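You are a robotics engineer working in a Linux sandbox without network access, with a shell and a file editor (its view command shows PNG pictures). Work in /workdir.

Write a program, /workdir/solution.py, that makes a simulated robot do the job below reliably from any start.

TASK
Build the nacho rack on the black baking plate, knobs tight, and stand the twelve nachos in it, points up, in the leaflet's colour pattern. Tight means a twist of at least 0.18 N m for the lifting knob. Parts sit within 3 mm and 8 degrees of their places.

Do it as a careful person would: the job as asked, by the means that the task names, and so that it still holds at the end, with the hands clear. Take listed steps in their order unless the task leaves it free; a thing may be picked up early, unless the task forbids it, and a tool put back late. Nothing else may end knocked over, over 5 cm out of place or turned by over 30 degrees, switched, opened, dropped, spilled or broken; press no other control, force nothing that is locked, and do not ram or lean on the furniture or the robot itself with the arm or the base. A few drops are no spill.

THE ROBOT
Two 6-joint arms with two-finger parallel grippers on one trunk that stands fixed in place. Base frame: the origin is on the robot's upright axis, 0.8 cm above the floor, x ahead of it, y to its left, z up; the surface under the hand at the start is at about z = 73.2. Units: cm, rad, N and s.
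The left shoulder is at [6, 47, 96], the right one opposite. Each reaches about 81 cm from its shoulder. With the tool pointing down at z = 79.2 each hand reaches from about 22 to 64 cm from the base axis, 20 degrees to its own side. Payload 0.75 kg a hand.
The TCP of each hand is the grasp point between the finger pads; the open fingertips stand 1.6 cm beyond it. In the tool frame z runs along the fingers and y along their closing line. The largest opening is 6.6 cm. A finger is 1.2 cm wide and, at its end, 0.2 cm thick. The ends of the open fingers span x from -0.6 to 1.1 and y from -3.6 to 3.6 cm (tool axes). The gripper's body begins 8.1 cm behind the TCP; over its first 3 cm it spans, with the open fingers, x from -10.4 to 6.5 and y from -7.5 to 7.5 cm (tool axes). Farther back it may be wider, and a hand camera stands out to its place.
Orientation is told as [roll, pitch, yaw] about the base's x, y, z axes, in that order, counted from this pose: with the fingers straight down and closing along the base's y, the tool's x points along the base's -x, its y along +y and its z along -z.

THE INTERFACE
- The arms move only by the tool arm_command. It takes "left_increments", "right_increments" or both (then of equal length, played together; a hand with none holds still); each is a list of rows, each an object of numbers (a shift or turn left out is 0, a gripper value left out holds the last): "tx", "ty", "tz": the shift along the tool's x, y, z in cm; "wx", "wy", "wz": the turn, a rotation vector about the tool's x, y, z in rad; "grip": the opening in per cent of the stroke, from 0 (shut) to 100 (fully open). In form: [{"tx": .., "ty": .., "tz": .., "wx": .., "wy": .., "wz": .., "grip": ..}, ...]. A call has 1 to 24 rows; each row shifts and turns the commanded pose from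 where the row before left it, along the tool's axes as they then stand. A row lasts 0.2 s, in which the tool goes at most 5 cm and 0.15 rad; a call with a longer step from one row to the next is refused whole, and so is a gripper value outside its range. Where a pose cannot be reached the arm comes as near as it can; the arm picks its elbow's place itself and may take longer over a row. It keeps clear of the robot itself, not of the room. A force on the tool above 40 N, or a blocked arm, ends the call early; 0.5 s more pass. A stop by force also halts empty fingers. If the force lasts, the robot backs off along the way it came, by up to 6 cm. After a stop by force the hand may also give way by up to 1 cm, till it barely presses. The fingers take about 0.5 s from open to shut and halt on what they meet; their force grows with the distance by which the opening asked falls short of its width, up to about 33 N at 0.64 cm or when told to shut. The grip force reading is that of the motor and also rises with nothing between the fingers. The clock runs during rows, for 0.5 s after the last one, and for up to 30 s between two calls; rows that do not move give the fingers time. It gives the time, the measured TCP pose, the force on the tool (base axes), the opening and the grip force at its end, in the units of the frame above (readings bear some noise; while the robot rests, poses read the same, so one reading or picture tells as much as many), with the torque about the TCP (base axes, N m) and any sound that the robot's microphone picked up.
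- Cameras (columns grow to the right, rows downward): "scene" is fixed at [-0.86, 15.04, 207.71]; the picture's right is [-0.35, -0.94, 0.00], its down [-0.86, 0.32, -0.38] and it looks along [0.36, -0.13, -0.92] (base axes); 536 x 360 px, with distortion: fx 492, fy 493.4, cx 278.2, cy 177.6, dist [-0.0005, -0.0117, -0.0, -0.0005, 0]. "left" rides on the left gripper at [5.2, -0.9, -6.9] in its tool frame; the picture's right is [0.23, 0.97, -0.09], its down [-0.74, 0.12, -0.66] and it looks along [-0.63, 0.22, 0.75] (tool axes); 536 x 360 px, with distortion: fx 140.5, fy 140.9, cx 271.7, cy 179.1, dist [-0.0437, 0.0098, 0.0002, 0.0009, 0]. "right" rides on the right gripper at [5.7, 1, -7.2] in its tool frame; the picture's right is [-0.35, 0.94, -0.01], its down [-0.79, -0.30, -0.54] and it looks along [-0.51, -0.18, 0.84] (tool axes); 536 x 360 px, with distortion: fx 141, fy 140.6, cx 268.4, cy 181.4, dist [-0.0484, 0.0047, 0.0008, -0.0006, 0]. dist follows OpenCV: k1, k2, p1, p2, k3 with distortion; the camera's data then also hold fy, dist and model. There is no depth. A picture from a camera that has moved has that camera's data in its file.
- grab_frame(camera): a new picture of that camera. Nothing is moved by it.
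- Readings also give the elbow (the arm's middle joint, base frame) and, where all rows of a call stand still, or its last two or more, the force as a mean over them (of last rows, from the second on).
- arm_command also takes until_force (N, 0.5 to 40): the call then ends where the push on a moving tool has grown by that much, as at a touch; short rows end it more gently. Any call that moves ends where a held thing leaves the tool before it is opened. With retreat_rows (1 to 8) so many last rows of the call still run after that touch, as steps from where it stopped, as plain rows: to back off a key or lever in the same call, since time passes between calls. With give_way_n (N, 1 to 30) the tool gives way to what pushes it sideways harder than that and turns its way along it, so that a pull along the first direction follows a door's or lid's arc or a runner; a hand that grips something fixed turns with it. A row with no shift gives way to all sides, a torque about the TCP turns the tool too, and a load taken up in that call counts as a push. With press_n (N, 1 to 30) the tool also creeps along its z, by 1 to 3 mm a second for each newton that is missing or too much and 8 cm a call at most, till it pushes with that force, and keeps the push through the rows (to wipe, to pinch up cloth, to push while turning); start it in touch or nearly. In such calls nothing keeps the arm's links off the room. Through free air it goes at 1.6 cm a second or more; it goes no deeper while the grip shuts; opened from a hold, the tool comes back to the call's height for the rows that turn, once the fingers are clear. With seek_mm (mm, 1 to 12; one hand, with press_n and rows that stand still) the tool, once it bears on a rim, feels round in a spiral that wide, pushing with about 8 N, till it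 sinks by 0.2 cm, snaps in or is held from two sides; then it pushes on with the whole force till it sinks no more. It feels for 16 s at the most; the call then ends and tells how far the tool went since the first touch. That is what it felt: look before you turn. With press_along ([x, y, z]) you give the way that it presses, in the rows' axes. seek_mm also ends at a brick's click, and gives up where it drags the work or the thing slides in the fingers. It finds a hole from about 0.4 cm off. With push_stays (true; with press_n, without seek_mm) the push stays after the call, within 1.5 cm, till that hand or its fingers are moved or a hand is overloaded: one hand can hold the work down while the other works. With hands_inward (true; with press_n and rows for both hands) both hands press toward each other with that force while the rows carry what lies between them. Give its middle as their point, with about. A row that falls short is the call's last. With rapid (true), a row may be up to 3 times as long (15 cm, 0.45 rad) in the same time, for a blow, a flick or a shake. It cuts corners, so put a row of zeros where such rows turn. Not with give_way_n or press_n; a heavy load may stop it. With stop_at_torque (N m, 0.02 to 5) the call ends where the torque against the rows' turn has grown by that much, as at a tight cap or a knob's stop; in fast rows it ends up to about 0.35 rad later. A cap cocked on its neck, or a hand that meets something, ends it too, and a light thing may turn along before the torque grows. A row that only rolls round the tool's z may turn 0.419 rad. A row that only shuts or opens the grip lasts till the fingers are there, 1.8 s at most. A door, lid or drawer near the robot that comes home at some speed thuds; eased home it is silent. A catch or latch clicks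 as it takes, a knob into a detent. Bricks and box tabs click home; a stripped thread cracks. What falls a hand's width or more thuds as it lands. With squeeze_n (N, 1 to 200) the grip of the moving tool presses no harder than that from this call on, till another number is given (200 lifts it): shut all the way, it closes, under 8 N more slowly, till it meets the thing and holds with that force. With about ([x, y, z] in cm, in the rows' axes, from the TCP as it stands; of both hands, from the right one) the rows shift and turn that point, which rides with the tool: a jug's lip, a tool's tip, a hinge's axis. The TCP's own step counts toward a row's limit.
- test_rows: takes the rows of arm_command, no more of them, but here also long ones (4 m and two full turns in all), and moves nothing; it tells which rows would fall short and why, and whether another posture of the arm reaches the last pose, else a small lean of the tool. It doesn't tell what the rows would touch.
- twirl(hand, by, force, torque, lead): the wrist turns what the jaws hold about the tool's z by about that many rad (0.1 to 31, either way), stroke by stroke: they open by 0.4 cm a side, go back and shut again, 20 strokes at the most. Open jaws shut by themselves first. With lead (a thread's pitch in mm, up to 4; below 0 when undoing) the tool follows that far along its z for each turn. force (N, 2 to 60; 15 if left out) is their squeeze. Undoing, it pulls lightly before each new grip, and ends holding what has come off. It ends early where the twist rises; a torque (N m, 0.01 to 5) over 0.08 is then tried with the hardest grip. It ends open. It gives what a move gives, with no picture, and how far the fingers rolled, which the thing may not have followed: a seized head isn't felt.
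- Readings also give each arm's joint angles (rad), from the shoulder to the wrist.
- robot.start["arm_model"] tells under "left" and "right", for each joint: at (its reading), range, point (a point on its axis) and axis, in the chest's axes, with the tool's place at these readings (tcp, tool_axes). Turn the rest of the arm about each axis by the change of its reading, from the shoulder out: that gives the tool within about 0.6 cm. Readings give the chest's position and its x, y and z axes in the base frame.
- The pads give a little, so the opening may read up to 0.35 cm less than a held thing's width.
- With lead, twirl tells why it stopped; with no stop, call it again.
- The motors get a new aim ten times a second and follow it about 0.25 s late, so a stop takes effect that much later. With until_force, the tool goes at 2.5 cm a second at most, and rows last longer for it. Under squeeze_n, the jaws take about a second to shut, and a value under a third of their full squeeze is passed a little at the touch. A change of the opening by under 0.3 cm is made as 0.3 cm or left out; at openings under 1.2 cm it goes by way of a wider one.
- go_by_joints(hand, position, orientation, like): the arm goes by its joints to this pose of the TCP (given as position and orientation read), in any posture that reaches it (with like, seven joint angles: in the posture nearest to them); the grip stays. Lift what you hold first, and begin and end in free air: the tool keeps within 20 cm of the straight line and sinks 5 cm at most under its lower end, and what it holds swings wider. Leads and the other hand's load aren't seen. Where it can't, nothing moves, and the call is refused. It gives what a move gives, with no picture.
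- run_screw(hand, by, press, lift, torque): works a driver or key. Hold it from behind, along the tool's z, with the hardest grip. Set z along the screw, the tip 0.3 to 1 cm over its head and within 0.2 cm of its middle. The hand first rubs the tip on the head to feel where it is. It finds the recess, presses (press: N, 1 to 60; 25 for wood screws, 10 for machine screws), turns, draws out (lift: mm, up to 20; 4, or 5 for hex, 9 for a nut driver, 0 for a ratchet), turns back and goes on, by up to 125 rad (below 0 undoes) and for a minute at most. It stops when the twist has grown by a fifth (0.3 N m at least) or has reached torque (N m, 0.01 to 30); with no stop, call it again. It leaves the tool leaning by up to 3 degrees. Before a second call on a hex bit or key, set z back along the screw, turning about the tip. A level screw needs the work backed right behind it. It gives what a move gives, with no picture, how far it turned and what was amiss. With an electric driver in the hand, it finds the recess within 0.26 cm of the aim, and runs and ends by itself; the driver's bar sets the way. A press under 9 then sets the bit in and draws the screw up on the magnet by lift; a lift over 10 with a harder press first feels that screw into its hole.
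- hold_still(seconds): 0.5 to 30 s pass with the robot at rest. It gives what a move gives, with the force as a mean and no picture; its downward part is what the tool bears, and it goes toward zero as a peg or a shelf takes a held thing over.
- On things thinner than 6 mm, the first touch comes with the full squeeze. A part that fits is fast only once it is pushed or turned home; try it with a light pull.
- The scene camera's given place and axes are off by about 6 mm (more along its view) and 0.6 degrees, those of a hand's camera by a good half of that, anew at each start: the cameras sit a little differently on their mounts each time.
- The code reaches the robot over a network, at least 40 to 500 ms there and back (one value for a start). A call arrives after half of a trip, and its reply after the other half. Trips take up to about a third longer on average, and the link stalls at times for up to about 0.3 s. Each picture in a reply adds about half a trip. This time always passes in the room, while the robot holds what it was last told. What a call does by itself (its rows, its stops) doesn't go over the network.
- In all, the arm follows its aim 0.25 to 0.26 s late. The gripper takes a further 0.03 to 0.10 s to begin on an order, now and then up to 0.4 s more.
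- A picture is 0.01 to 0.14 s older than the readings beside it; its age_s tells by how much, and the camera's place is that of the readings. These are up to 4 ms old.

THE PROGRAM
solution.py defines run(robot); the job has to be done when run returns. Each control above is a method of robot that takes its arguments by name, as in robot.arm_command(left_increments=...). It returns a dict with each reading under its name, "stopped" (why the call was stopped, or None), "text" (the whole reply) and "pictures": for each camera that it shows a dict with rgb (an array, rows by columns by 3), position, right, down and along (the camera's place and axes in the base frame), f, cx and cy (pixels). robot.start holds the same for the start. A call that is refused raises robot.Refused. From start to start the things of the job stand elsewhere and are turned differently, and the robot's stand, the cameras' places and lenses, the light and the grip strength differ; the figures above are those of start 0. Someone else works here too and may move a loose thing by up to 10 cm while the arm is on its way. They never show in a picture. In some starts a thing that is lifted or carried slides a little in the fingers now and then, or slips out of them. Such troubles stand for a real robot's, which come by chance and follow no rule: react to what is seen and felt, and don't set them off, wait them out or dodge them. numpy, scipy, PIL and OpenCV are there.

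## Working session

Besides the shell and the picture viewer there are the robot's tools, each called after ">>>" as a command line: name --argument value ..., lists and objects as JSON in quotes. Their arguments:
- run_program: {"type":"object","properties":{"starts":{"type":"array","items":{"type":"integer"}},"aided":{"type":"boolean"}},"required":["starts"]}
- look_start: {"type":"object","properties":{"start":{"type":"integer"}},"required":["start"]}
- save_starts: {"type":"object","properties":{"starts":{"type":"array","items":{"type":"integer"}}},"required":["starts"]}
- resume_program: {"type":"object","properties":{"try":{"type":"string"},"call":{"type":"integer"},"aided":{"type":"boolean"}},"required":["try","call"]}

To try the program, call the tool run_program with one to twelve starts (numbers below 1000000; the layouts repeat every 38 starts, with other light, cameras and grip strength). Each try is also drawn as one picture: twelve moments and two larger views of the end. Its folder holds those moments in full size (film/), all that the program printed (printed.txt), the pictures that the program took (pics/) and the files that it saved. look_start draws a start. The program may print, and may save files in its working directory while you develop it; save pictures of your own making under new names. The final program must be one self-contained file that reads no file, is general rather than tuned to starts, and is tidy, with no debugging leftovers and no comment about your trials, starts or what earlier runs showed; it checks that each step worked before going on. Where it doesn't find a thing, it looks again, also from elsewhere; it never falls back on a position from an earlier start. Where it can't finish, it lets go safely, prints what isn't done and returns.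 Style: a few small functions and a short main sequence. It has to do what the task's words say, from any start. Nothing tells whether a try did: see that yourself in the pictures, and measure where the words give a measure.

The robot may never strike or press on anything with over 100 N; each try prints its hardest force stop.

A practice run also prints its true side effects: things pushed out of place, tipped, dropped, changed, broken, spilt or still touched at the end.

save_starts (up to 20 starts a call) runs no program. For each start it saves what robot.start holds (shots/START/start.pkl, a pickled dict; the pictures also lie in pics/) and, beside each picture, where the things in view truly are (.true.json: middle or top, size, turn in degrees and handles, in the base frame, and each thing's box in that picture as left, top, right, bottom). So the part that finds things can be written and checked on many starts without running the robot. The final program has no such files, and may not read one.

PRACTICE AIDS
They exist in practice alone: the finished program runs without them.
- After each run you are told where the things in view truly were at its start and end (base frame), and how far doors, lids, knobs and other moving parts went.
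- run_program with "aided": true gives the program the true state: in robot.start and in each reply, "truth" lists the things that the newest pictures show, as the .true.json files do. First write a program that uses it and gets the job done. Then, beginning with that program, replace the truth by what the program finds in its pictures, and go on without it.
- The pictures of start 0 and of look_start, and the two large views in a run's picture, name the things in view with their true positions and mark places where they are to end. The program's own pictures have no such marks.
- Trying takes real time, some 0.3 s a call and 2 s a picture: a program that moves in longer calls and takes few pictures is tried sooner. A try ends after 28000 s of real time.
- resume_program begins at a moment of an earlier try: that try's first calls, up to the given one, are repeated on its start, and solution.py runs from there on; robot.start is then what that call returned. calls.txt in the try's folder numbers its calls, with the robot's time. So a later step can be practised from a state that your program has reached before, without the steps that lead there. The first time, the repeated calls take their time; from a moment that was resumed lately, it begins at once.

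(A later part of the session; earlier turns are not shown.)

>>> run_program --starts '[0,4,10,14,17,21,22,25,27,29,32,35]' --aided true

```text
start 0: the program ran to its end; ended at 41 s after 27 calls; force stops 0; side effects: none; picture: runs/006_start0/film.png
truly, at the start (base frame, cm): baking plate middle [51.2, 2.1, 75.2], turned -100.0 degrees; slotted rail middle [34.1, 12.5, 74.0], turned -96.0 degrees; slotted rail middle [31.7, -15.1, 74.0], turned -92.0 degrees; slotted rail middle [64.8, 18.0, 74.0], turned -84.0 degrees; slotted rail middle [38.0, -7.4, 74.0], turned -105.0 degrees; clamp bar middle [44.4, 38.2, 73.6], turned -114.0 degrees; clamp bar middle [32.5, -35.2, 73.6], turned -2.0 degrees; spinach nacho middle [50.4, 28.8, 75.7], turned 74.0 degrees; spinach nacho middle [49.2, -24.4, 75.3], turned 41.0 degrees; spinach nacho middle [56.3, -31.3, 75.7], turned 50.0 degrees; spinach nacho middle [57.8, -23.8, 75.7], turned 50.0 degrees; beetroot nacho middle [53.5, -29.0, 75.7], turned 50.0 degrees; beetroot nacho middle [60.6, -26.2, 75.7], turned -130.0 degrees; beetroot nacho middle [53.9, 27.8, 75.7], turned 75.0 degrees; beetroot nacho middle [48.5, 22.4, 75.7], turned 74.0 degrees; corn nacho middle [55.7, 20.3, 75.7], turned -106.0 degrees
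truly, at the end (base frame, cm): baking plate middle [51.2, 2.1, 75.2], turned -100.0 degrees; slotted rail middle [34.1, 12.5, 74.0], turned -96.0 degrees; slotted rail middle [31.7, -15.1, 74.0], turned -92.0 degrees; slotted rail middle [64.8, 18.0, 74.0], turned -84.0 degrees; slotted rail middle [38.0, -7.4, 74.0], turned -105.0 degrees; clamp bar middle [44.4, 38.2, 73.6], turned -114.0 degrees; clamp bar middle [32.5, -35.2, 73.6], turned -2.0 degrees; spinach nacho middle [50.4, 28.8, 75.7], turned 74.0 degrees; spinach nacho middle [49.2, -24.4, 75.3], turned 41.0 degrees; spinach nacho middle [56.3, -31.3, 75.7], turned 50.0 degrees; spinach nacho middle [57.8, -23.8, 75.7], turned 50.0 degrees; beetroot nacho middle [53.5, -29.0, 75.7], turned 50.0 degrees; beetroot nacho middle [60.6, -26.2, 75.7], turned -130.0 degrees; beetroot nacho middle [53.9, 27.8, 75.7], turned 75.0 degrees; beetroot nacho middle [48.5, 22.4, 75.7], turned 74.0 degrees; corn nacho middle [55.7, 20.3, 75.7], turned -106.0 degrees

start 4: the program ran to its end; ended at 38 s after 27 calls; force stops 0; side effects: none; picture: runs/006_start4/film.png
truly, at the start (base frame, cm): baking plate middle [57.6, -0.5, 76.6], turned 102.0 degrees; slotted rail middle [29.6, 10.9, 75.1], turned 107.0 degrees; slotted rail middle [43.3, -1.0, 75.1], turned 104.0 degrees; slotted rail middle [36.4, 8.8, 75.1], turned -79.0 degrees; slotted rail middle [37.7, -19.0, 75.1], turned -75.0 degrees; clamp bar middle [47.1, 40.9, 74.7], turned -149.0 degrees; clamp bar middle [47.2, -37.0, 74.7], turned -66.0 degrees; spinach nacho middle [50.2, 27.0, 77.2], turned -92.0 degrees; spinach nacho middle [45.6, 19.5, 77.2], turned 88.0 degrees; spinach nacho middle [71.8, -22.3, 77.2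], turned -106.0 degrees; spinach nacho middle [69.5, -29.7, 77.2], turned -106.0 degrees; beetroot nacho middle [49.9, 19.3, 77.2], turned 88.0 degrees; beetroot nacho middle [54.2, 19.1, 77.2], turned 88.0 degrees; beetroot nacho middle [63.5, -19.8, 77.2], turned 73.0 degrees; beetroot nacho middle [54.5, 26.9, 77.2], turned 87.0 degrees; corn nacho middle [67.7, -21.0, 77.2], turned -107.0 degrees
truly, at the end (base frame, cm): baking plate middle [57.6, -0.5, 76.6], turned 102.0 degrees; slotted rail middle [29.6, 10.9, 75.1], turned 107.0 degrees; slotted rail middle [43.3, -1.0, 75.1], turned 104.0 degrees; slotted rail middle [36.4, 8.8, 75.1], turned -79.0 degrees; slotted rail middle [37.7, -19.0, 75.1], turned -75.0 degrees; clamp bar middle [47.1, 40.9, 74.7], turned -149.0 degrees; clamp bar middle [47.2, -37.0, 74.7], turned -66.0 degrees; spinach nacho middle [50.2, 27.0, 77.2], turned -92.0 degrees; spinach nacho middle [45.6, 19.5, 77.2], turned 88.0 degrees; spinach nacho middle [71.8, -22.3, 77.2], turned -106.0 degrees; spinach nacho middle [69.5, -29.7, 77.2], turned -106.0 degrees; beetroot nacho middle [49.9, 19.3, 77.2], turned 88.0 degrees; beetroot nacho middle [54.2, 19.1, 77.2], turned 88.0 degrees; beetroot nacho middle [63.5, -19.8, 77.2], turned 73.0 degrees; beetroot nacho middle [54.5, 26.9, 77.2], turned 87.0 degrees; corn nacho middle [67.7, -21.0, 77.2], turned -107.0 degrees

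start 10: the program ran to its end; ended at 35 s after 27 calls; force stops 0; side effects: none; picture: runs/006_start10/film.png
truly, at the start (base frame, cm): baking plate middle [52.4, 2.7, 76.7], turned -89.0 degrees; slotted rail middle [36.4, 12.9, 75.4], turned -86.0 degrees; slotted rail middle [36.3, -17.2, 75.4], turned -97.0 degrees; slotted rail middle [63.5, 1.9, 75.4], turned -89.0 degrees; slotted rail middle [42.7, -9.0, 75.4], turned -83.0 degrees; clamp bar middle [41.5, 33.8, 75.0], turned 76.0 degrees; clamp bar middle [40.8, -33.4, 75.0], turned -78.0 degrees; spinach nacho middle [60.3, 26.0, 77.2], turned 94.0 degrees; spinach nacho middle [56.6, 25.7, 77.2], turned 94.0 degrees; spinach nacho middle [59.1, -26.6, 77.2], turned -105.0 degrees; spinach nacho middle [62.6, -27.6, 77.2], turned -105.0 degrees; beetroot nacho middle [53.2, -25.4, 76.7], turned -114.0 degrees; beetroot nacho middle [64.5, -21.2, 77.2], turned -105.0 degrees; beetroot nacho middle [57.4, -19.1, 77.2], turned -105.0 degrees; beetroot nacho middle [61.0, -20.2, 77.2], turned 73.0 degrees; corn nacho middle [56.1, 32.4, 77.2], turned -87.0 degrees
truly, at the end (base frame, cm): baking plate middle [52.4, 2.7, 76.7], turned -89.0 degrees; slotted rail middle [36.4, 12.9, 75.4], turned -86.0 degrees; slotted rail middle [36.3, -17.2, 75.4], turned -97.0 degrees; slotted rail middle [63.5, 1.9, 75.4], turned -89.0 degrees; slotted rail middle [42.7, -9.0, 75.4], turned -83.0 degrees; clamp bar middle [41.5, 33.8, 75.0], turned 76.0 degrees; clamp bar middle [40.8, -33.4, 75.0], turned -78.0 degrees; spinach nacho middle [60.3, 26.0, 77.2], turned 94.0 degrees; spinach nacho middle [56.6, 25.7, 77.2], turned 94.0 degrees; spinach nacho middle [59.1, -26.6, 77.2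], turned -105.0 degrees; spinach nacho middle [62.6, -27.6, 77.2], turned -105.0 degrees; beetroot nacho middle [53.2, -25.4, 76.7], turned -114.0 degrees; beetroot nacho middle [64.5, -21.2, 77.2], turned -105.0 degrees; beetroot nacho middle [57.4, -19.1, 77.2], turned -105.0 degrees; beetroot nacho middle [61.0, -20.2, 77.2], turned 73.0 degrees; corn nacho middle [56.1, 32.4, 77.2], turned -87.0 degrees

start 14: the program ran to its end; ended at 44 s after 27 calls; force stops 0; side effects: none; picture: runs/006_start14/film.png
truly, at the start (base frame, cm): baking plate middle [53.8, -2.1, 76.2], turned -109.0 degrees; slotted rail middle [30.9, 12.5, 74.8], turned -101.0 degrees; slotted rail middle [38.5, -6.1, 74.8], turned -102.0 degrees; slotted rail middle [41.4, 24.3, 74.8], turned 75.0 degrees; slotted rail middle [28.2, -15.2, 74.8], turned -107.0 degrees; clamp bar middle [49.3, 32.4, 74.3], turned -7.0 degrees; clamp bar middle [60.0, -37.4, 74.3], turned 31.0 degrees; spinach nacho middle [59.0, 25.4, 76.8], turned -100.0 degrees; spinach nacho middle [51.2, -30.4, 76.8], turned -102.0 degrees; spinach nacho middle [47.0, -29.5, 76.8], turned 78.0 degrees; spinach nacho middle [50.7, 18.3, 76.3], turned 83.0 degrees; beetroot nacho middle [44.4, -21.0, 76.8], turned -102.0 degrees; beetroot nacho middle [61.9, 17.1, 76.8], turned 80.0 degrees; beetroot nacho middle [52.8, -22.8, 76.8], turned -102.0 degrees; beetroot nacho middle [48.6, -21.9, 76.8], turned 78.0 degrees; corn nacho middle [57.7, 17.8, 76.8], turned 80.0 degrees
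truly, at the end (base frame, cm): baking plate middle [53.8, -2.1, 76.2], turned -109.0 degrees; slotted rail middle [30.9, 12.5, 74.8], turned -101.0 degrees; slotted rail middle [38.5, -6.1, 74.8], turned -102.0 degrees; slotted rail middle [41.4, 24.3, 74.8], turned 75.0 degrees; slotted rail middle [28.2, -15.2, 74.8], turned -107.0 degrees; clamp bar middle [49.3, 32.4, 74.3], turned -7.0 degrees; clamp bar middle [60.0, -37.4, 74.3], turned 31.0 degrees; spinach nacho middle [59.0, 25.4, 76.8], turned -100.0 degrees; spinach nacho middle [51.2, -30.4, 76.8], turned -102.0 degrees; spinach nacho middle [47.0, -29.5, 76.8], turned 78.0 degrees; spinach nacho middle [50.7, 18.3, 76.3], turned 83.0 degrees; beetroot nacho middle [44.4, -21.0, 76.8], turned -102.0 degrees; beetroot nacho middle [61.9, 17.1, 76.8], turned 80.0 degrees; beetroot nacho middle [52.8, -22.8, 76.8], turned -102.0 degrees; beetroot nacho middle [48.6, -21.9, 76.8], turned 78.0 degrees; corn nacho middle [57.7, 17.8, 76.8], turned 80.0 degrees

start 17: the program ran to its end; ended at 35 s after 27 calls; force stops 0; side effects: none; picture: runs/006_start17/film.png
truly, at the start (base frame, cm): baking plate middle [43.6, -11.0, 75.6], turned -105.0 degrees; slotted rail middle [20.8, 2.5, 74.3], turned -96.0 degrees; slotted rail middle [21.2, -23.1, 74.3], turned -98.0 degrees; slotted rail middle [27.8, 6.7, 74.3], turned -97.0 degrees; slotted rail middle [24.9, -21.3, 74.3], turned -99.0 degrees; clamp bar middle [30.9, -9.2, 73.9], turned 170.0 degrees; clamp bar middle [25.3, -40.6, 73.9], turned -62.0 degrees; spinach nacho middle [47.4, -30.7, 76.2], turned 80.0 degrees; spinach nacho middle [55.6, 18.2, 76.2], turned -117.0 degrees; spinach nacho middle [62.6,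 14.6, 76.2], turned 63.0 degrees; spinach nacho middle [43.6, -30.1, 76.2], turned 80.0 degrees; beetroot nacho middle [59.1, 16.4, 76.2], turned 62.0 degrees; beetroot nacho middle [52.4, 11.9, 76.2], turned -117.0 degrees; beetroot nacho middle [59.4, 8.4, 76.2], turned -116.0 degrees; beetroot nacho middle [40.0, -37.3, 75.7], turned 86.0 degrees; corn nacho middle [51.3, -31.3, 76.2], turned 82.0 degrees
truly, at the end (base frame, cm): baking plate middle [43.6, -11.0, 75.6], turned -105.0 degrees; slotted rail middle [20.8, 2.5, 74.3], turned -96.0 degrees; slotted rail middle [21.2, -23.1, 74.3], turned -98.0 degrees; slotted rail middle [27.8, 6.7, 74.3], turned -97.0 degrees; slotted rail middle [24.9, -21.3, 74.3], turned -99.0 degrees; clamp bar middle [30.9, -9.2, 73.9], turned 170.0 degrees; clamp bar middle [25.3, -40.6, 73.9], turned -62.0 degrees; spinach nacho middle [47.4, -30.7, 76.2], turned 80.0 degrees; spinach nacho middle [55.6, 18.2, 76.2], turned -117.0 degrees; spinach nacho middle [62.6, 14.6, 76.2], turned 63.0 degrees; spinach nacho middle [43.6, -30.1, 76.2], turned 80.0 degrees; beetroot nacho middle [59.1, 16.4, 76.2], turned 62.0 degrees; beetroot nacho middle [52.4, 11.9, 76.2], turned -117.0 degrees; beetroot nacho middle [59.4, 8.4, 76.2], turned -116.0 degrees; beetroot nacho middle [40.0, -37.3, 75.7], turned 86.0 degrees; corn nacho middle [51.3, -31.3, 76.2], turned 82.0 degrees

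start 21: the program ran to its end; ended at 37 s after 27 calls; force stops 0; side effects: none; picture: runs/006_start21/film.png
truly, at the start (base frame, cm): baking plate middle [36.3, -2.8, 75.7], turned -91.0 degrees; slotted rail middle [18.8, 10.5, 74.4], turned -87.0 degrees; slotted rail middle [20.3, -15.6, 74.4], turned -86.0 degrees; slotted rail middle [24.1, 8.3, 74.4], turned -90.0 degrees; slotted rail middle [25.7, -18.1, 74.4], turned -90.0 degrees; clamp bar middle [24.7, 33.5, 74.0], turned -102.0 degrees; clamp bar middle [31.7, -23.6, 74.0], turned -157.0 degrees; spinach nacho middle [45.1, 16.1, 76.2], turned 101.0 degrees; spinach nacho middle [36.1, 21.5, 76.2], turned -79.0 degrees; spinach nacho middle [41.3, 15.3, 76.2], turned 101.0 degrees; spinach nacho middle [38.9, -28.3, 76.2], turned 103.0 degrees; beetroot nacho middle [39.9, 22.2, 76.2], turned 101.0 degrees; beetroot nacho middle [42.7, -27.5, 76.2], turned 103.0 degrees; beetroot nacho middle [45.0, -19.8, 76.2], turned -78.0 degrees; beetroot nacho middle [46.5, -26.6, 76.2], turned 102.0 degrees; corn nacho middle [37.4, -21.4, 76.2], turned -78.0 degrees
truly, at the end (base frame, cm): baking plate middle [36.3, -2.8, 75.7], turned -91.0 degrees; slotted rail middle [18.8, 10.5, 74.4], turned -87.0 degrees; slotted rail middle [20.3, -15.6, 74.4], turned -86.0 degrees; slotted rail middle [24.1, 8.3, 74.4], turned -90.0 degrees; slotted rail middle [25.7, -18.1, 74.4], turned -90.0 degrees; clamp bar middle [24.7, 33.5, 74.0], turned -102.0 degrees; clamp bar middle [31.7, -23.6, 74.0], turned -157.0 degrees; spinach nacho middle [45.1, 16.1, 76.2], turned 101.0 degrees; spinach nacho middle [36.1, 21.5, 76.2], turned -79.0 degrees; spinach nacho middle [41.3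, 15.3, 76.2], turned 101.0 degrees; spinach nacho middle [38.9, -28.3, 76.2], turned 103.0 degrees; beetroot nacho middle [39.9, 22.2, 76.2], turned 101.0 degrees; beetroot nacho middle [42.7, -27.5, 76.2], turned 103.0 degrees; beetroot nacho middle [45.0, -19.8, 76.2], turned -78.0 degrees; beetroot nacho middle [46.5, -26.6, 76.2], turned 102.0 degrees; corn nacho middle [37.4, -21.4, 76.2], turned -78.0 degrees

start 22: the program ran to its end; ended at 46 s after 27 calls; force stops 0; side effects: none; picture: runs/006_start22/film.png
truly, at the start (base frame, cm): baking plate middle [56.7, 7.2, 76.5], turned -111.0 degrees; slotted rail middle [33.8, 21.3, 75.2], turned -92.0 degrees; slotted rail middle [28.8, -5.8, 75.2], turned -103.0 degrees; slotted rail middle [45.5, 34.4, 75.2], turned 116.0 degrees; slotted rail middle [39.9, -2.1, 75.2], turned -58.0 degrees; clamp bar middle [57.5, 46.3, 74.9], turned -84.0 degrees; clamp bar middle [36.3, -21.3, 74.9], turned 140.0 degrees; spinach nacho middle [62.3, 36.1, 77.0], turned 56.0 degrees; spinach nacho middle [65.0, 26.4, 77.0], turned -123.0 degrees; spinach nacho middle [52.0, -16.0, 77.0], turned 75.0 degrees; spinach nacho middle [65.5, 34.1, 77.0], turned -123.0 degrees; beetroot nacho middle [61.8, 28.5, 77.0], turned 57.0 degrees; beetroot nacho middle [68.6, 32.1, 77.0], turned 57.0 degrees; beetroot nacho middle [54.0, -23.4, 77.0], turned 76.0 degrees; beetroot nacho middle [48.4, -15.1, 77.0], turned -104.0 degrees; corn nacho middle [55.6, -16.9, 77.0], turned 75.0 degrees
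truly, at the end (base frame, cm): baking plate middle [56.7, 7.2, 76.5], turned -111.0 degrees; slotted rail middle [33.8, 21.3, 75.2], turned -92.0 degrees; slotted rail middle [28.8, -5.8, 75.2], turned -103.0 degrees; slotted rail middle [45.5, 34.4, 75.2], turned 116.0 degrees; slotted rail middle [39.9, -2.1, 75.2], turned -58.0 degrees; clamp bar middle [57.5, 46.3, 74.9], turned -84.0 degrees; clamp bar middle [36.3, -21.3, 74.9], turned 140.0 degrees; spinach nacho middle [62.3, 36.1, 77.0], turned 56.0 degrees; spinach nacho middle [65.0, 26.4, 77.0], turned -123.0 degrees; spinach nacho middle [52.0, -16.0, 77.0], turned 75.0 degrees; spinach nacho middle [65.5, 34.1, 77.0], turned -123.0 degrees; beetroot nacho middle [61.8, 28.5, 77.0], turned 57.0 degrees; beetroot nacho middle [68.6, 32.1, 77.0], turned 57.0 degrees; beetroot nacho middle [54.0, -23.4, 77.0], turned 76.0 degrees; beetroot nacho middle [48.4, -15.1, 77.0], turned -104.0 degrees; corn nacho middle [55.6, -16.9, 77.0], turned 75.0 degrees

start 25: the program ran to its end; ended at 43 s after 27 calls; force stops 0; side effects: none; picture: runs/006_start25/film.png
truly, at the start (base frame, cm): baking plate middle [49.9, -5.2, 75.3], turned -82.0 degrees; slotted rail middle [29.6, 9.1, 73.9], turned -89.0 degrees; slotted rail middle [30.1, -20.0, 73.9], turned -97.0 degrees; slotted rail middle [35.0, 3.4, 73.9], turned -93.0 degrees; slotted rail middle [36.5, -20.7, 73.9], turned -98.0 degrees; clamp bar middle [39.3, 33.6, 73.4], turned -162.0 degrees; clamp bar middle [41.8, -44.6, 73.4], turned -99.0 degrees; spinach nacho middle [52.7, -34.7, 75.9], turned 92.0 degrees; spinach nacho middle [48.5, -35.0, 75.9], turned 94.0 degrees; spinach nacho middle [52.4, 16.0,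 75.9], turned 74.0 degrees; spinach nacho middle [48.4, 17.2, 75.9], turned 74.0 degrees; beetroot nacho middle [54.6, 23.2, 75.9], turned -106.0 degrees; beetroot nacho middle [50.5, 24.4, 75.9], turned -108.0 degrees; beetroot nacho middle [58.6, 22.0, 75.9], turned -106.0 degrees; beetroot nacho middle [48.0, -27.5, 75.9], turned 94.0 degrees; corn nacho middle [52.2, -27.2, 75.9], turned 94.0 degrees
truly, at the end (base frame, cm): baking plate middle [49.9, -5.2, 75.3], turned -82.0 degrees; slotted rail middle [29.6, 9.1, 73.9], turned -89.0 degrees; slotted rail middle [30.1, -20.0, 73.9], turned -97.0 degrees; slotted rail middle [35.0, 3.4, 73.9], turned -93.0 degrees; slotted rail middle [36.5, -20.7, 73.9], turned -98.0 degrees; clamp bar middle [39.3, 33.6, 73.4], turned -162.0 degrees; clamp bar middle [41.8, -44.6, 73.4], turned -99.0 degrees; spinach nacho middle [52.7, -34.7, 75.9], turned 92.0 degrees; spinach nacho middle [48.5, -35.0, 75.9], turned 94.0 degrees; spinach nacho middle [52.4, 16.0, 75.9], turned 74.0 degrees; spinach nacho middle [48.4, 17.2, 75.9], turned 74.0 degrees; beetroot nacho middle [54.6, 23.2, 75.9], turned -106.0 degrees; beetroot nacho middle [50.5, 24.4, 75.9], turned -108.0 degrees; beetroot nacho middle [58.6, 22.0, 75.9], turned -106.0 degrees; beetroot nacho middle [48.0, -27.5, 75.9], turned 94.0 degrees; corn nacho middle [52.2, -27.2, 75.9], turned 94.0 degrees

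start 27: the program ran to its end; ended at 37 s after 27 calls; force stops 0; side effects: none; picture: runs/006_start27/film.png
truly, at the start (base frame, cm): baking plate middle [47.6, -0.2, 76.0], turned -2.0 degrees; slotted rail middle [27.1, 13.8, 74.6], turned -101.0 degrees; slotted rail middle [23.1, -15.6, 74.6], turned -94.0 degrees; slotted rail middle [32.2, 13.1, 74.6], turned -97.0 degrees; slotted rail middle [31.4, -13.3, 74.6], turned -87.0 degrees; clamp bar middle [45.0, 40.1, 74.1], turned -117.0 degrees; clamp bar middle [43.7, -37.4, 74.1], turned -84.0 degrees; spinach nacho middle [54.5, 19.1, 76.6], turned -111.0 degrees; spinach nacho middle [50.4, 20.6, 76.6], turned -110.0 degrees; spinach nacho middle [53.0, 27.9, 76.6], turned -110.0 degrees; spinach nacho middle [45.8, -26.3, 76.6], turned -97.0 degrees; beetroot nacho middle [55.1, -19.4, 76.6], turned 83.0 degrees; beetroot nacho middle [46.4, 22.0, 76.6], turned -110.0 degrees; beetroot nacho middle [46.6, -18.5, 76.6], turned 84.0 degrees; beetroot nacho middle [50.1, -26.7, 76.6], turned 84.0 degrees; corn nacho middle [57.1, 26.4, 76.6], turned 72.0 degrees
truly, at the end (base frame, cm): baking plate middle [47.6, -0.2, 76.0], turned -2.0 degrees; slotted rail middle [27.1, 13.8, 74.6], turned -101.0 degrees; slotted rail middle [23.1, -15.6, 74.6], turned -94.0 degrees; slotted rail middle [32.2, 13.1, 74.6], turned -97.0 degrees; slotted rail middle [31.4, -13.3, 74.6], turned -87.0 degrees; clamp bar middle [45.0, 40.1, 74.1], turned -117.0 degrees; clamp bar middle [43.7, -37.4, 74.1], turned -84.0 degrees; spinach nacho middle [54.5, 19.1, 76.6], turned -111.0 degrees; spinach nacho middle [50.4, 20.6, 76.6], turned -110.0 degrees; spinach nacho middle [53.0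, 27.9, 76.6], turned -110.0 degrees; spinach nacho middle [45.8, -26.3, 76.6], turned -97.0 degrees; beetroot nacho middle [55.1, -19.4, 76.6], turned 83.0 degrees; beetroot nacho middle [46.4, 22.0, 76.6], turned -110.0 degrees; beetroot nacho middle [46.6, -18.5, 76.6], turned 84.0 degrees; beetroot nacho middle [50.1, -26.7, 76.6], turned 84.0 degrees; corn nacho middle [57.1, 26.4, 76.6], turned 72.0 degrees

start 29: the program ran to its end; ended at 35 s after 27 calls; force stops 0; side effects: none; picture: runs/006_start29/film.png
truly, at the start (base frame, cm): baking plate middle [56.1, 3.9, 75.7], turned -103.0 degrees; slotted rail middle [45.5, 28.1, 74.4], turned 86.0 degrees; slotted rail middle [28.7, -9.7, 74.4], turned -84.0 degrees; slotted rail middle [32.7, 14.4, 74.4], turned -100.0 degrees; slotted rail middle [37.4, 6.8, 74.4], turned 75.0 degrees; clamp bar middle [36.4, 36.3, 74.0], turned -27.0 degrees; clamp bar middle [42.0, -34.9, 74.0], turned -95.0 degrees; spinach nacho middle [40.3, -16.8, 76.2], turned 81.0 degrees; spinach nacho middle [58.0, 24.3, 76.2], turned 78.0 degrees; spinach nacho middle [59.3, 31.0, 76.2], turned 78.0 degrees; spinach nacho middle [55.6, 31.7, 76.2], turned -103.0 degrees; beetroot nacho middle [54.3, 25.1, 76.2], turned 78.0 degrees; beetroot nacho middle [36.7, -22.1, 75.7], turned 80.0 degrees; beetroot nacho middle [51.9, 32.5, 76.2], turned 79.0 degrees; beetroot nacho middle [43.0, -24.1, 76.2], turned 81.0 degrees; corn nacho middle [47.8, -17.9, 76.2], turned 81.0 degrees
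truly, at the end (base frame, cm): baking plate middle [56.1, 3.9, 75.7], turned -103.0 degrees; slotted rail middle [45.5, 28.1, 74.4], turned 86.0 degrees; slotted rail middle [28.7, -9.7, 74.4], turned -84.0 degrees; slotted rail middle [32.7, 14.4, 74.4], turned -100.0 degrees; slotted rail middle [37.4, 6.8, 74.4], turned 75.0 degrees; clamp bar middle [36.4, 36.3, 74.0], turned -27.0 degrees; clamp bar middle [42.0, -34.9, 74.0], turned -95.0 degrees; spinach nacho middle [40.3, -16.8, 76.2], turned 81.0 degrees; spinach nacho middle [58.0, 24.3, 76.2], turned 78.0 degrees; spinach nacho middle [59.3, 31.0, 76.2], turned 78.0 degrees; spinach nacho middle [55.6, 31.7, 76.2], turned -103.0 degrees; beetroot nacho middle [54.3, 25.1, 76.2], turned 78.0 degrees; beetroot nacho middle [36.7, -22.1, 75.7], turned 80.0 degrees; beetroot nacho middle [51.9, 32.5, 76.2], turned 79.0 degrees; beetroot nacho middle [43.0, -24.1, 76.2], turned 81.0 degrees; corn nacho middle [47.8, -17.9, 76.2], turned 81.0 degrees

start 32: the program ran to its end; ended at 48 s after 27 calls; force stops 0; side effects: none; picture: runs/006_start32/film.png
truly, at the start (base frame, cm): baking plate middle [45.3, -8.1, 76.0], turned -114.0 degrees; slotted rail middle [25.9, 11.5, 74.6], turned -106.0 degrees; slotted rail middle [20.4, -20.3, 74.6], turned -104.0 degrees; slotted rail middle [60.2, -2.7, 74.6], turned -99.0 degrees; slotted rail middle [28.7, -16.1, 74.6], turned -88.0 degrees; clamp bar middle [37.9, 36.2, 74.2], turned 150.0 degrees; clamp bar middle [24.8, -37.9, 74.2], turned 152.0 degrees; spinach nacho middle [43.5, 19.7, 76.6], turned 79.0 degrees; spinach nacho middle [50.2, 10.9, 76.6], turned 79.0 degrees; spinach nacho middle [51.6, 18.1, 76.6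], turned 79.0 degrees; spinach nacho middle [34.5, -39.6, 76.6], turned 85.0 degrees; beetroot nacho middle [43.3, -32.9, 76.6], turned 85.0 degrees; beetroot nacho middle [42.7, -40.3, 76.6], turned 85.0 degrees; beetroot nacho middle [35.1, -32.3, 76.6], turned 85.0 degrees; beetroot nacho middle [39.2, -32.6, 76.6], turned 85.0 degrees; corn nacho middle [42.1, 12.5, 76.6], turned -101.0 degrees
truly, at the end (base frame, cm): baking plate middle [45.3, -8.1, 76.0], turned -114.0 degrees; slotted rail middle [25.9, 11.5, 74.6], turned -106.0 degrees; slotted rail middle [20.4, -20.3, 74.6], turned -104.0 degrees; slotted rail middle [60.2, -2.7, 74.6], turned -99.0 degrees; slotted rail middle [28.7, -16.1, 74.6], turned -88.0 degrees; clamp bar middle [37.9, 36.2, 74.2], turned 150.0 degrees; clamp bar middle [24.8, -37.9, 74.2], turned 152.0 degrees; spinach nacho middle [43.5, 19.7, 76.6], turned 79.0 degrees; spinach nacho middle [50.2, 10.9, 76.6], turned 79.0 degrees; spinach nacho middle [51.6, 18.1, 76.6], turned 79.0 degrees; spinach nacho middle [34.5, -39.6, 76.6], turned 85.0 degrees; beetroot nacho middle [43.3, -32.9, 76.6], turned 85.0 degrees; beetroot nacho middle [42.7, -40.3, 76.6], turned 85.0 degrees; beetroot nacho middle [35.1, -32.3, 76.6], turned 85.0 degrees; beetroot nacho middle [39.2, -32.6, 76.6], turned 85.0 degrees; corn nacho middle [42.1, 12.5, 76.6], turned -101.0 degrees

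start 35: the program ran to its end; ended at 44 s after 27 calls; force stops 0; side effects: none; picture: runs/006_start35/film.png
truly, at the start (base frame, cm): baking plate middle [58.4, 5.5, 77.1], turned -76.0 degrees; slotted rail middle [33.1, 14.6, 75.8], turned -54.0 degrees; slotted rail middle [36.7, -13.0, 75.8], turned -78.0 degrees; slotted rail middle [47.0, 4.3, 75.8], turned 108.0 degrees; slotted rail middle [44.2, -16.7, 75.8], turned -73.0 degrees; clamp bar middle [30.5, 47.0, 75.4], turned -68.0 degrees; clamp bar middle [72.6, -30.5, 75.4], turned 114.0 degrees; spinach nacho middle [43.6, 31.8, 77.7], turned 97.0 degrees; spinach nacho middle [47.5, 32.3, 77.7], turned 97.0 degrees; spinach nacho middle [52.3, 25.6, 77.7], turned 97.0 degrees; spinach nacho middle [48.4, 25.2, 77.7], turned 96.0 degrees; beetroot nacho middle [60.8, -22.6, 77.7], turned -83.0 degrees; beetroot nacho middle [68.7, -21.4, 77.7], turned -83.0 degrees; beetroot nacho middle [51.5, 32.8, 77.7], turned 98.0 degrees; beetroot nacho middle [67.6, -14.4, 77.7], turned 99.0 degrees; corn nacho middle [63.7, -15.0, 77.7], turned 99.0 degrees
truly, at the end (base frame, cm): baking plate middle [58.4, 5.5, 77.1], turned -76.0 degrees; slotted rail middle [33.1, 14.6, 75.8], turned -54.0 degrees; slotted rail middle [36.7, -13.0, 75.8], turned -78.0 degrees; slotted rail middle [47.0, 4.3, 75.8], turned 108.0 degrees; slotted rail middle [44.2, -16.7, 75.8], turned -73.0 degrees; clamp bar middle [30.5, 47.0, 75.4], turned -68.0 degrees; clamp bar middle [72.6, -30.5, 75.4], turned 114.0 degrees; spinach nacho middle [43.6, 31.8, 77.7], turned 97.0 degrees; spinach nacho middle [47.5, 32.3, 77.7], turned 97.0 degrees; spinach nacho middle [52.3, 25.6, 77.7], turned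 97.0 degrees; spinach nacho middle [48.4, 25.2, 77.7], turned 96.0 degrees; beetroot nacho middle [60.8, -22.6, 77.7], turned -83.0 degrees; beetroot nacho middle [68.7, -21.4, 77.7], turned -83.0 degrees; beetroot nacho middle [51.5, 32.8, 77.7], turned 98.0 degrees; beetroot nacho middle [67.6, -14.4, 77.7], turned 99.0 degrees; corn nacho middle [63.7, -15.0, 77.7], turned 99.0 degrees
```

```bash
cd /workdir && ls && ls src exp runs && cat src/a_geometry.py src/b_shapes.py
```

```text
exp
mont.py
pics
runs
shots
solution.py
src
start0
tr.py
v
exp:
004_start11.pkl
004_start19.pkl
004_start21.pkl
ba.py
base.py
err.py
err2.py
fitfinger.py
fitparts.py
fitshape.py
fric.py
rect.py

runs:
003_start0
004_start11
004_start19
004_start21
005_start19
006_start0
006_start10
006_start14
006_start17
006_start21
006_start22
006_start25
006_start27
006_start29
006_start32
006_start35
006_start4

src:
a_geometry.py
b_shapes.py
c_vision.py
"""Builds the nacho rack on the baking plate and loads it as the leaflet shows.

Edge models of the parts are matched in every picture. One Kalman filter holds the poses of
the parts together with the errors of the arms and cameras, so looking also calibrates.
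Lengths are in cm, angles in rad, and poses are 4 x 4 matrices in the base frame.
"""
import itertools

import cv2
import numpy as np
from numpy.linalg import inv, norm
from scipy.optimize import linear_sum_assignment
from scipy.spatial import ConvexHull, cKDTree
from scipy.spatial.transform import Rotation

DEG = np.pi / 180


class Trouble(Exception):
    """A step did not work."""


# ---------------------------------------------------------------- poses

def shift(x=0.0, y=0.0, z=0.0):
    pose = np.eye(4)
    pose[:3, 3] = x, y, z
    return pose


def turn(x=0.0, y=0.0, z=0.0):
    pose = np.eye(4)
    pose[:3, :3] = cv2.Rodrigues(np.array([x, y, z], float))[0]
    return pose


def frame(step):
    return shift(*step[:3]) @ turn(*step[3:])


def step_of(pose):
    return np.r_[pose[:3, 3], Rotation.from_matrix(pose[:3, :3]).as_rotvec()]


def apply(pose, points):
    return np.asarray(points) @ pose[:3, :3].T + pose[:3, 3]


def adjoint(pose):
    """Carries a small step in the pose's own axes over to the frame that the pose is given in."""
    axes = pose[:3, :3]
    matrix = np.zeros((6, 6))
    matrix[:3, :3] = matrix[3:, 3:] = axes
    matrix[:3, 3:] = np.cross(pose[:3, 3], axes.T).T
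    return matrix


def yaw_of(pose):
    return np.arctan2(pose[1, 0], pose[0, 0])


def grid(*axes):
    return np.array(list(itertools.product(*axes)), float)


def spread(xy, z, tilt, yaw):
    """Standard deviations of a pose, from cm and degrees."""
    return np.array([xy, xy, z, tilt * DEG, tilt * DEG, yaw * DEG])


# ---------------------------------------------------------------- the parts, at nominal size

def box(half_x, half_y, low, high):
    return grid((-half_x, half_x), (-half_y, half_y), (low, high))


def oblong(x, y, half_x, half_y, z):
    return np.array([[x + i * half_x, y + j * half_y, z] for i, j in ((1, 1), (-1, 1), (-1, -1), (1, -1))])


def circle(x, radius, z, count=10):
    angle = np.arange(count) * 2 * np.pi / count
    radius = radius / np.cos(np.pi / count)
    return np.c_[x + radius * np.cos(angle), radius * np.sin(angle), np.full(count, z)]


def edge(a, b, face, other, room, step):
    """Rows of point, outward way, the face's normal, the next face's normal and the room to the next edge."""
    count = max(1, round(norm(b - a) / step))
    out = np.cross(b - a, face) / norm(b - a)
    return [np.r_[a + (b - a) * (i + 0.5) / count, out, face, other, room] for i in range(count)]


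def rim(corners, room, step):
    """The edges round a top face, or round an opening in it where the corners run clockwise."""
    rows = []
    for a, b in zip(corners, np.roll(corners, -1, 0)):
        rows += edge(a, b, (0, 0, 1), (0, 0, -1), room, min(step, max(norm(b - a) / 3, 0.3)))
    return rows


def outline(corners, room, step):
    """The edges of a convex body, each of which counts where it lies on the silhouette."""
    hull, rows = ConvexHull(corners), []
    for simplex, plane, neighbours in zip(hull.simplices, hull.equations, hull.neighbors):
        for k, other in enumerate(hull.equations[neighbours]):
            if plane[:3] @ other[:3] < 0.9999:
                a, b = corners[np.delete(simplex, k)]
                if np.cross(b - a, plane[:3]) @ (corners[simplex[k]] - a) > 0:
                    a, b = b, a
                rows += edge(a, b, plane[:3], other[:3], room, step)
    return rows


class Shape:
    """Edges to match, convex bodies, and the colour weights whose sum drops across an edge."""

    def __init__(self, name, edges, bodies, tint, scales=True):
        self.name, self.edges, self.bodies, self.scales = name, np.array(edges), bodies, scales
        self.tint = np.float32(tint)
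        self.planes = [np.unique(ConvexHull(body).equations.round(6), axis=0) for body in bodies]
        self.corners = np.vstack(bodies)
```

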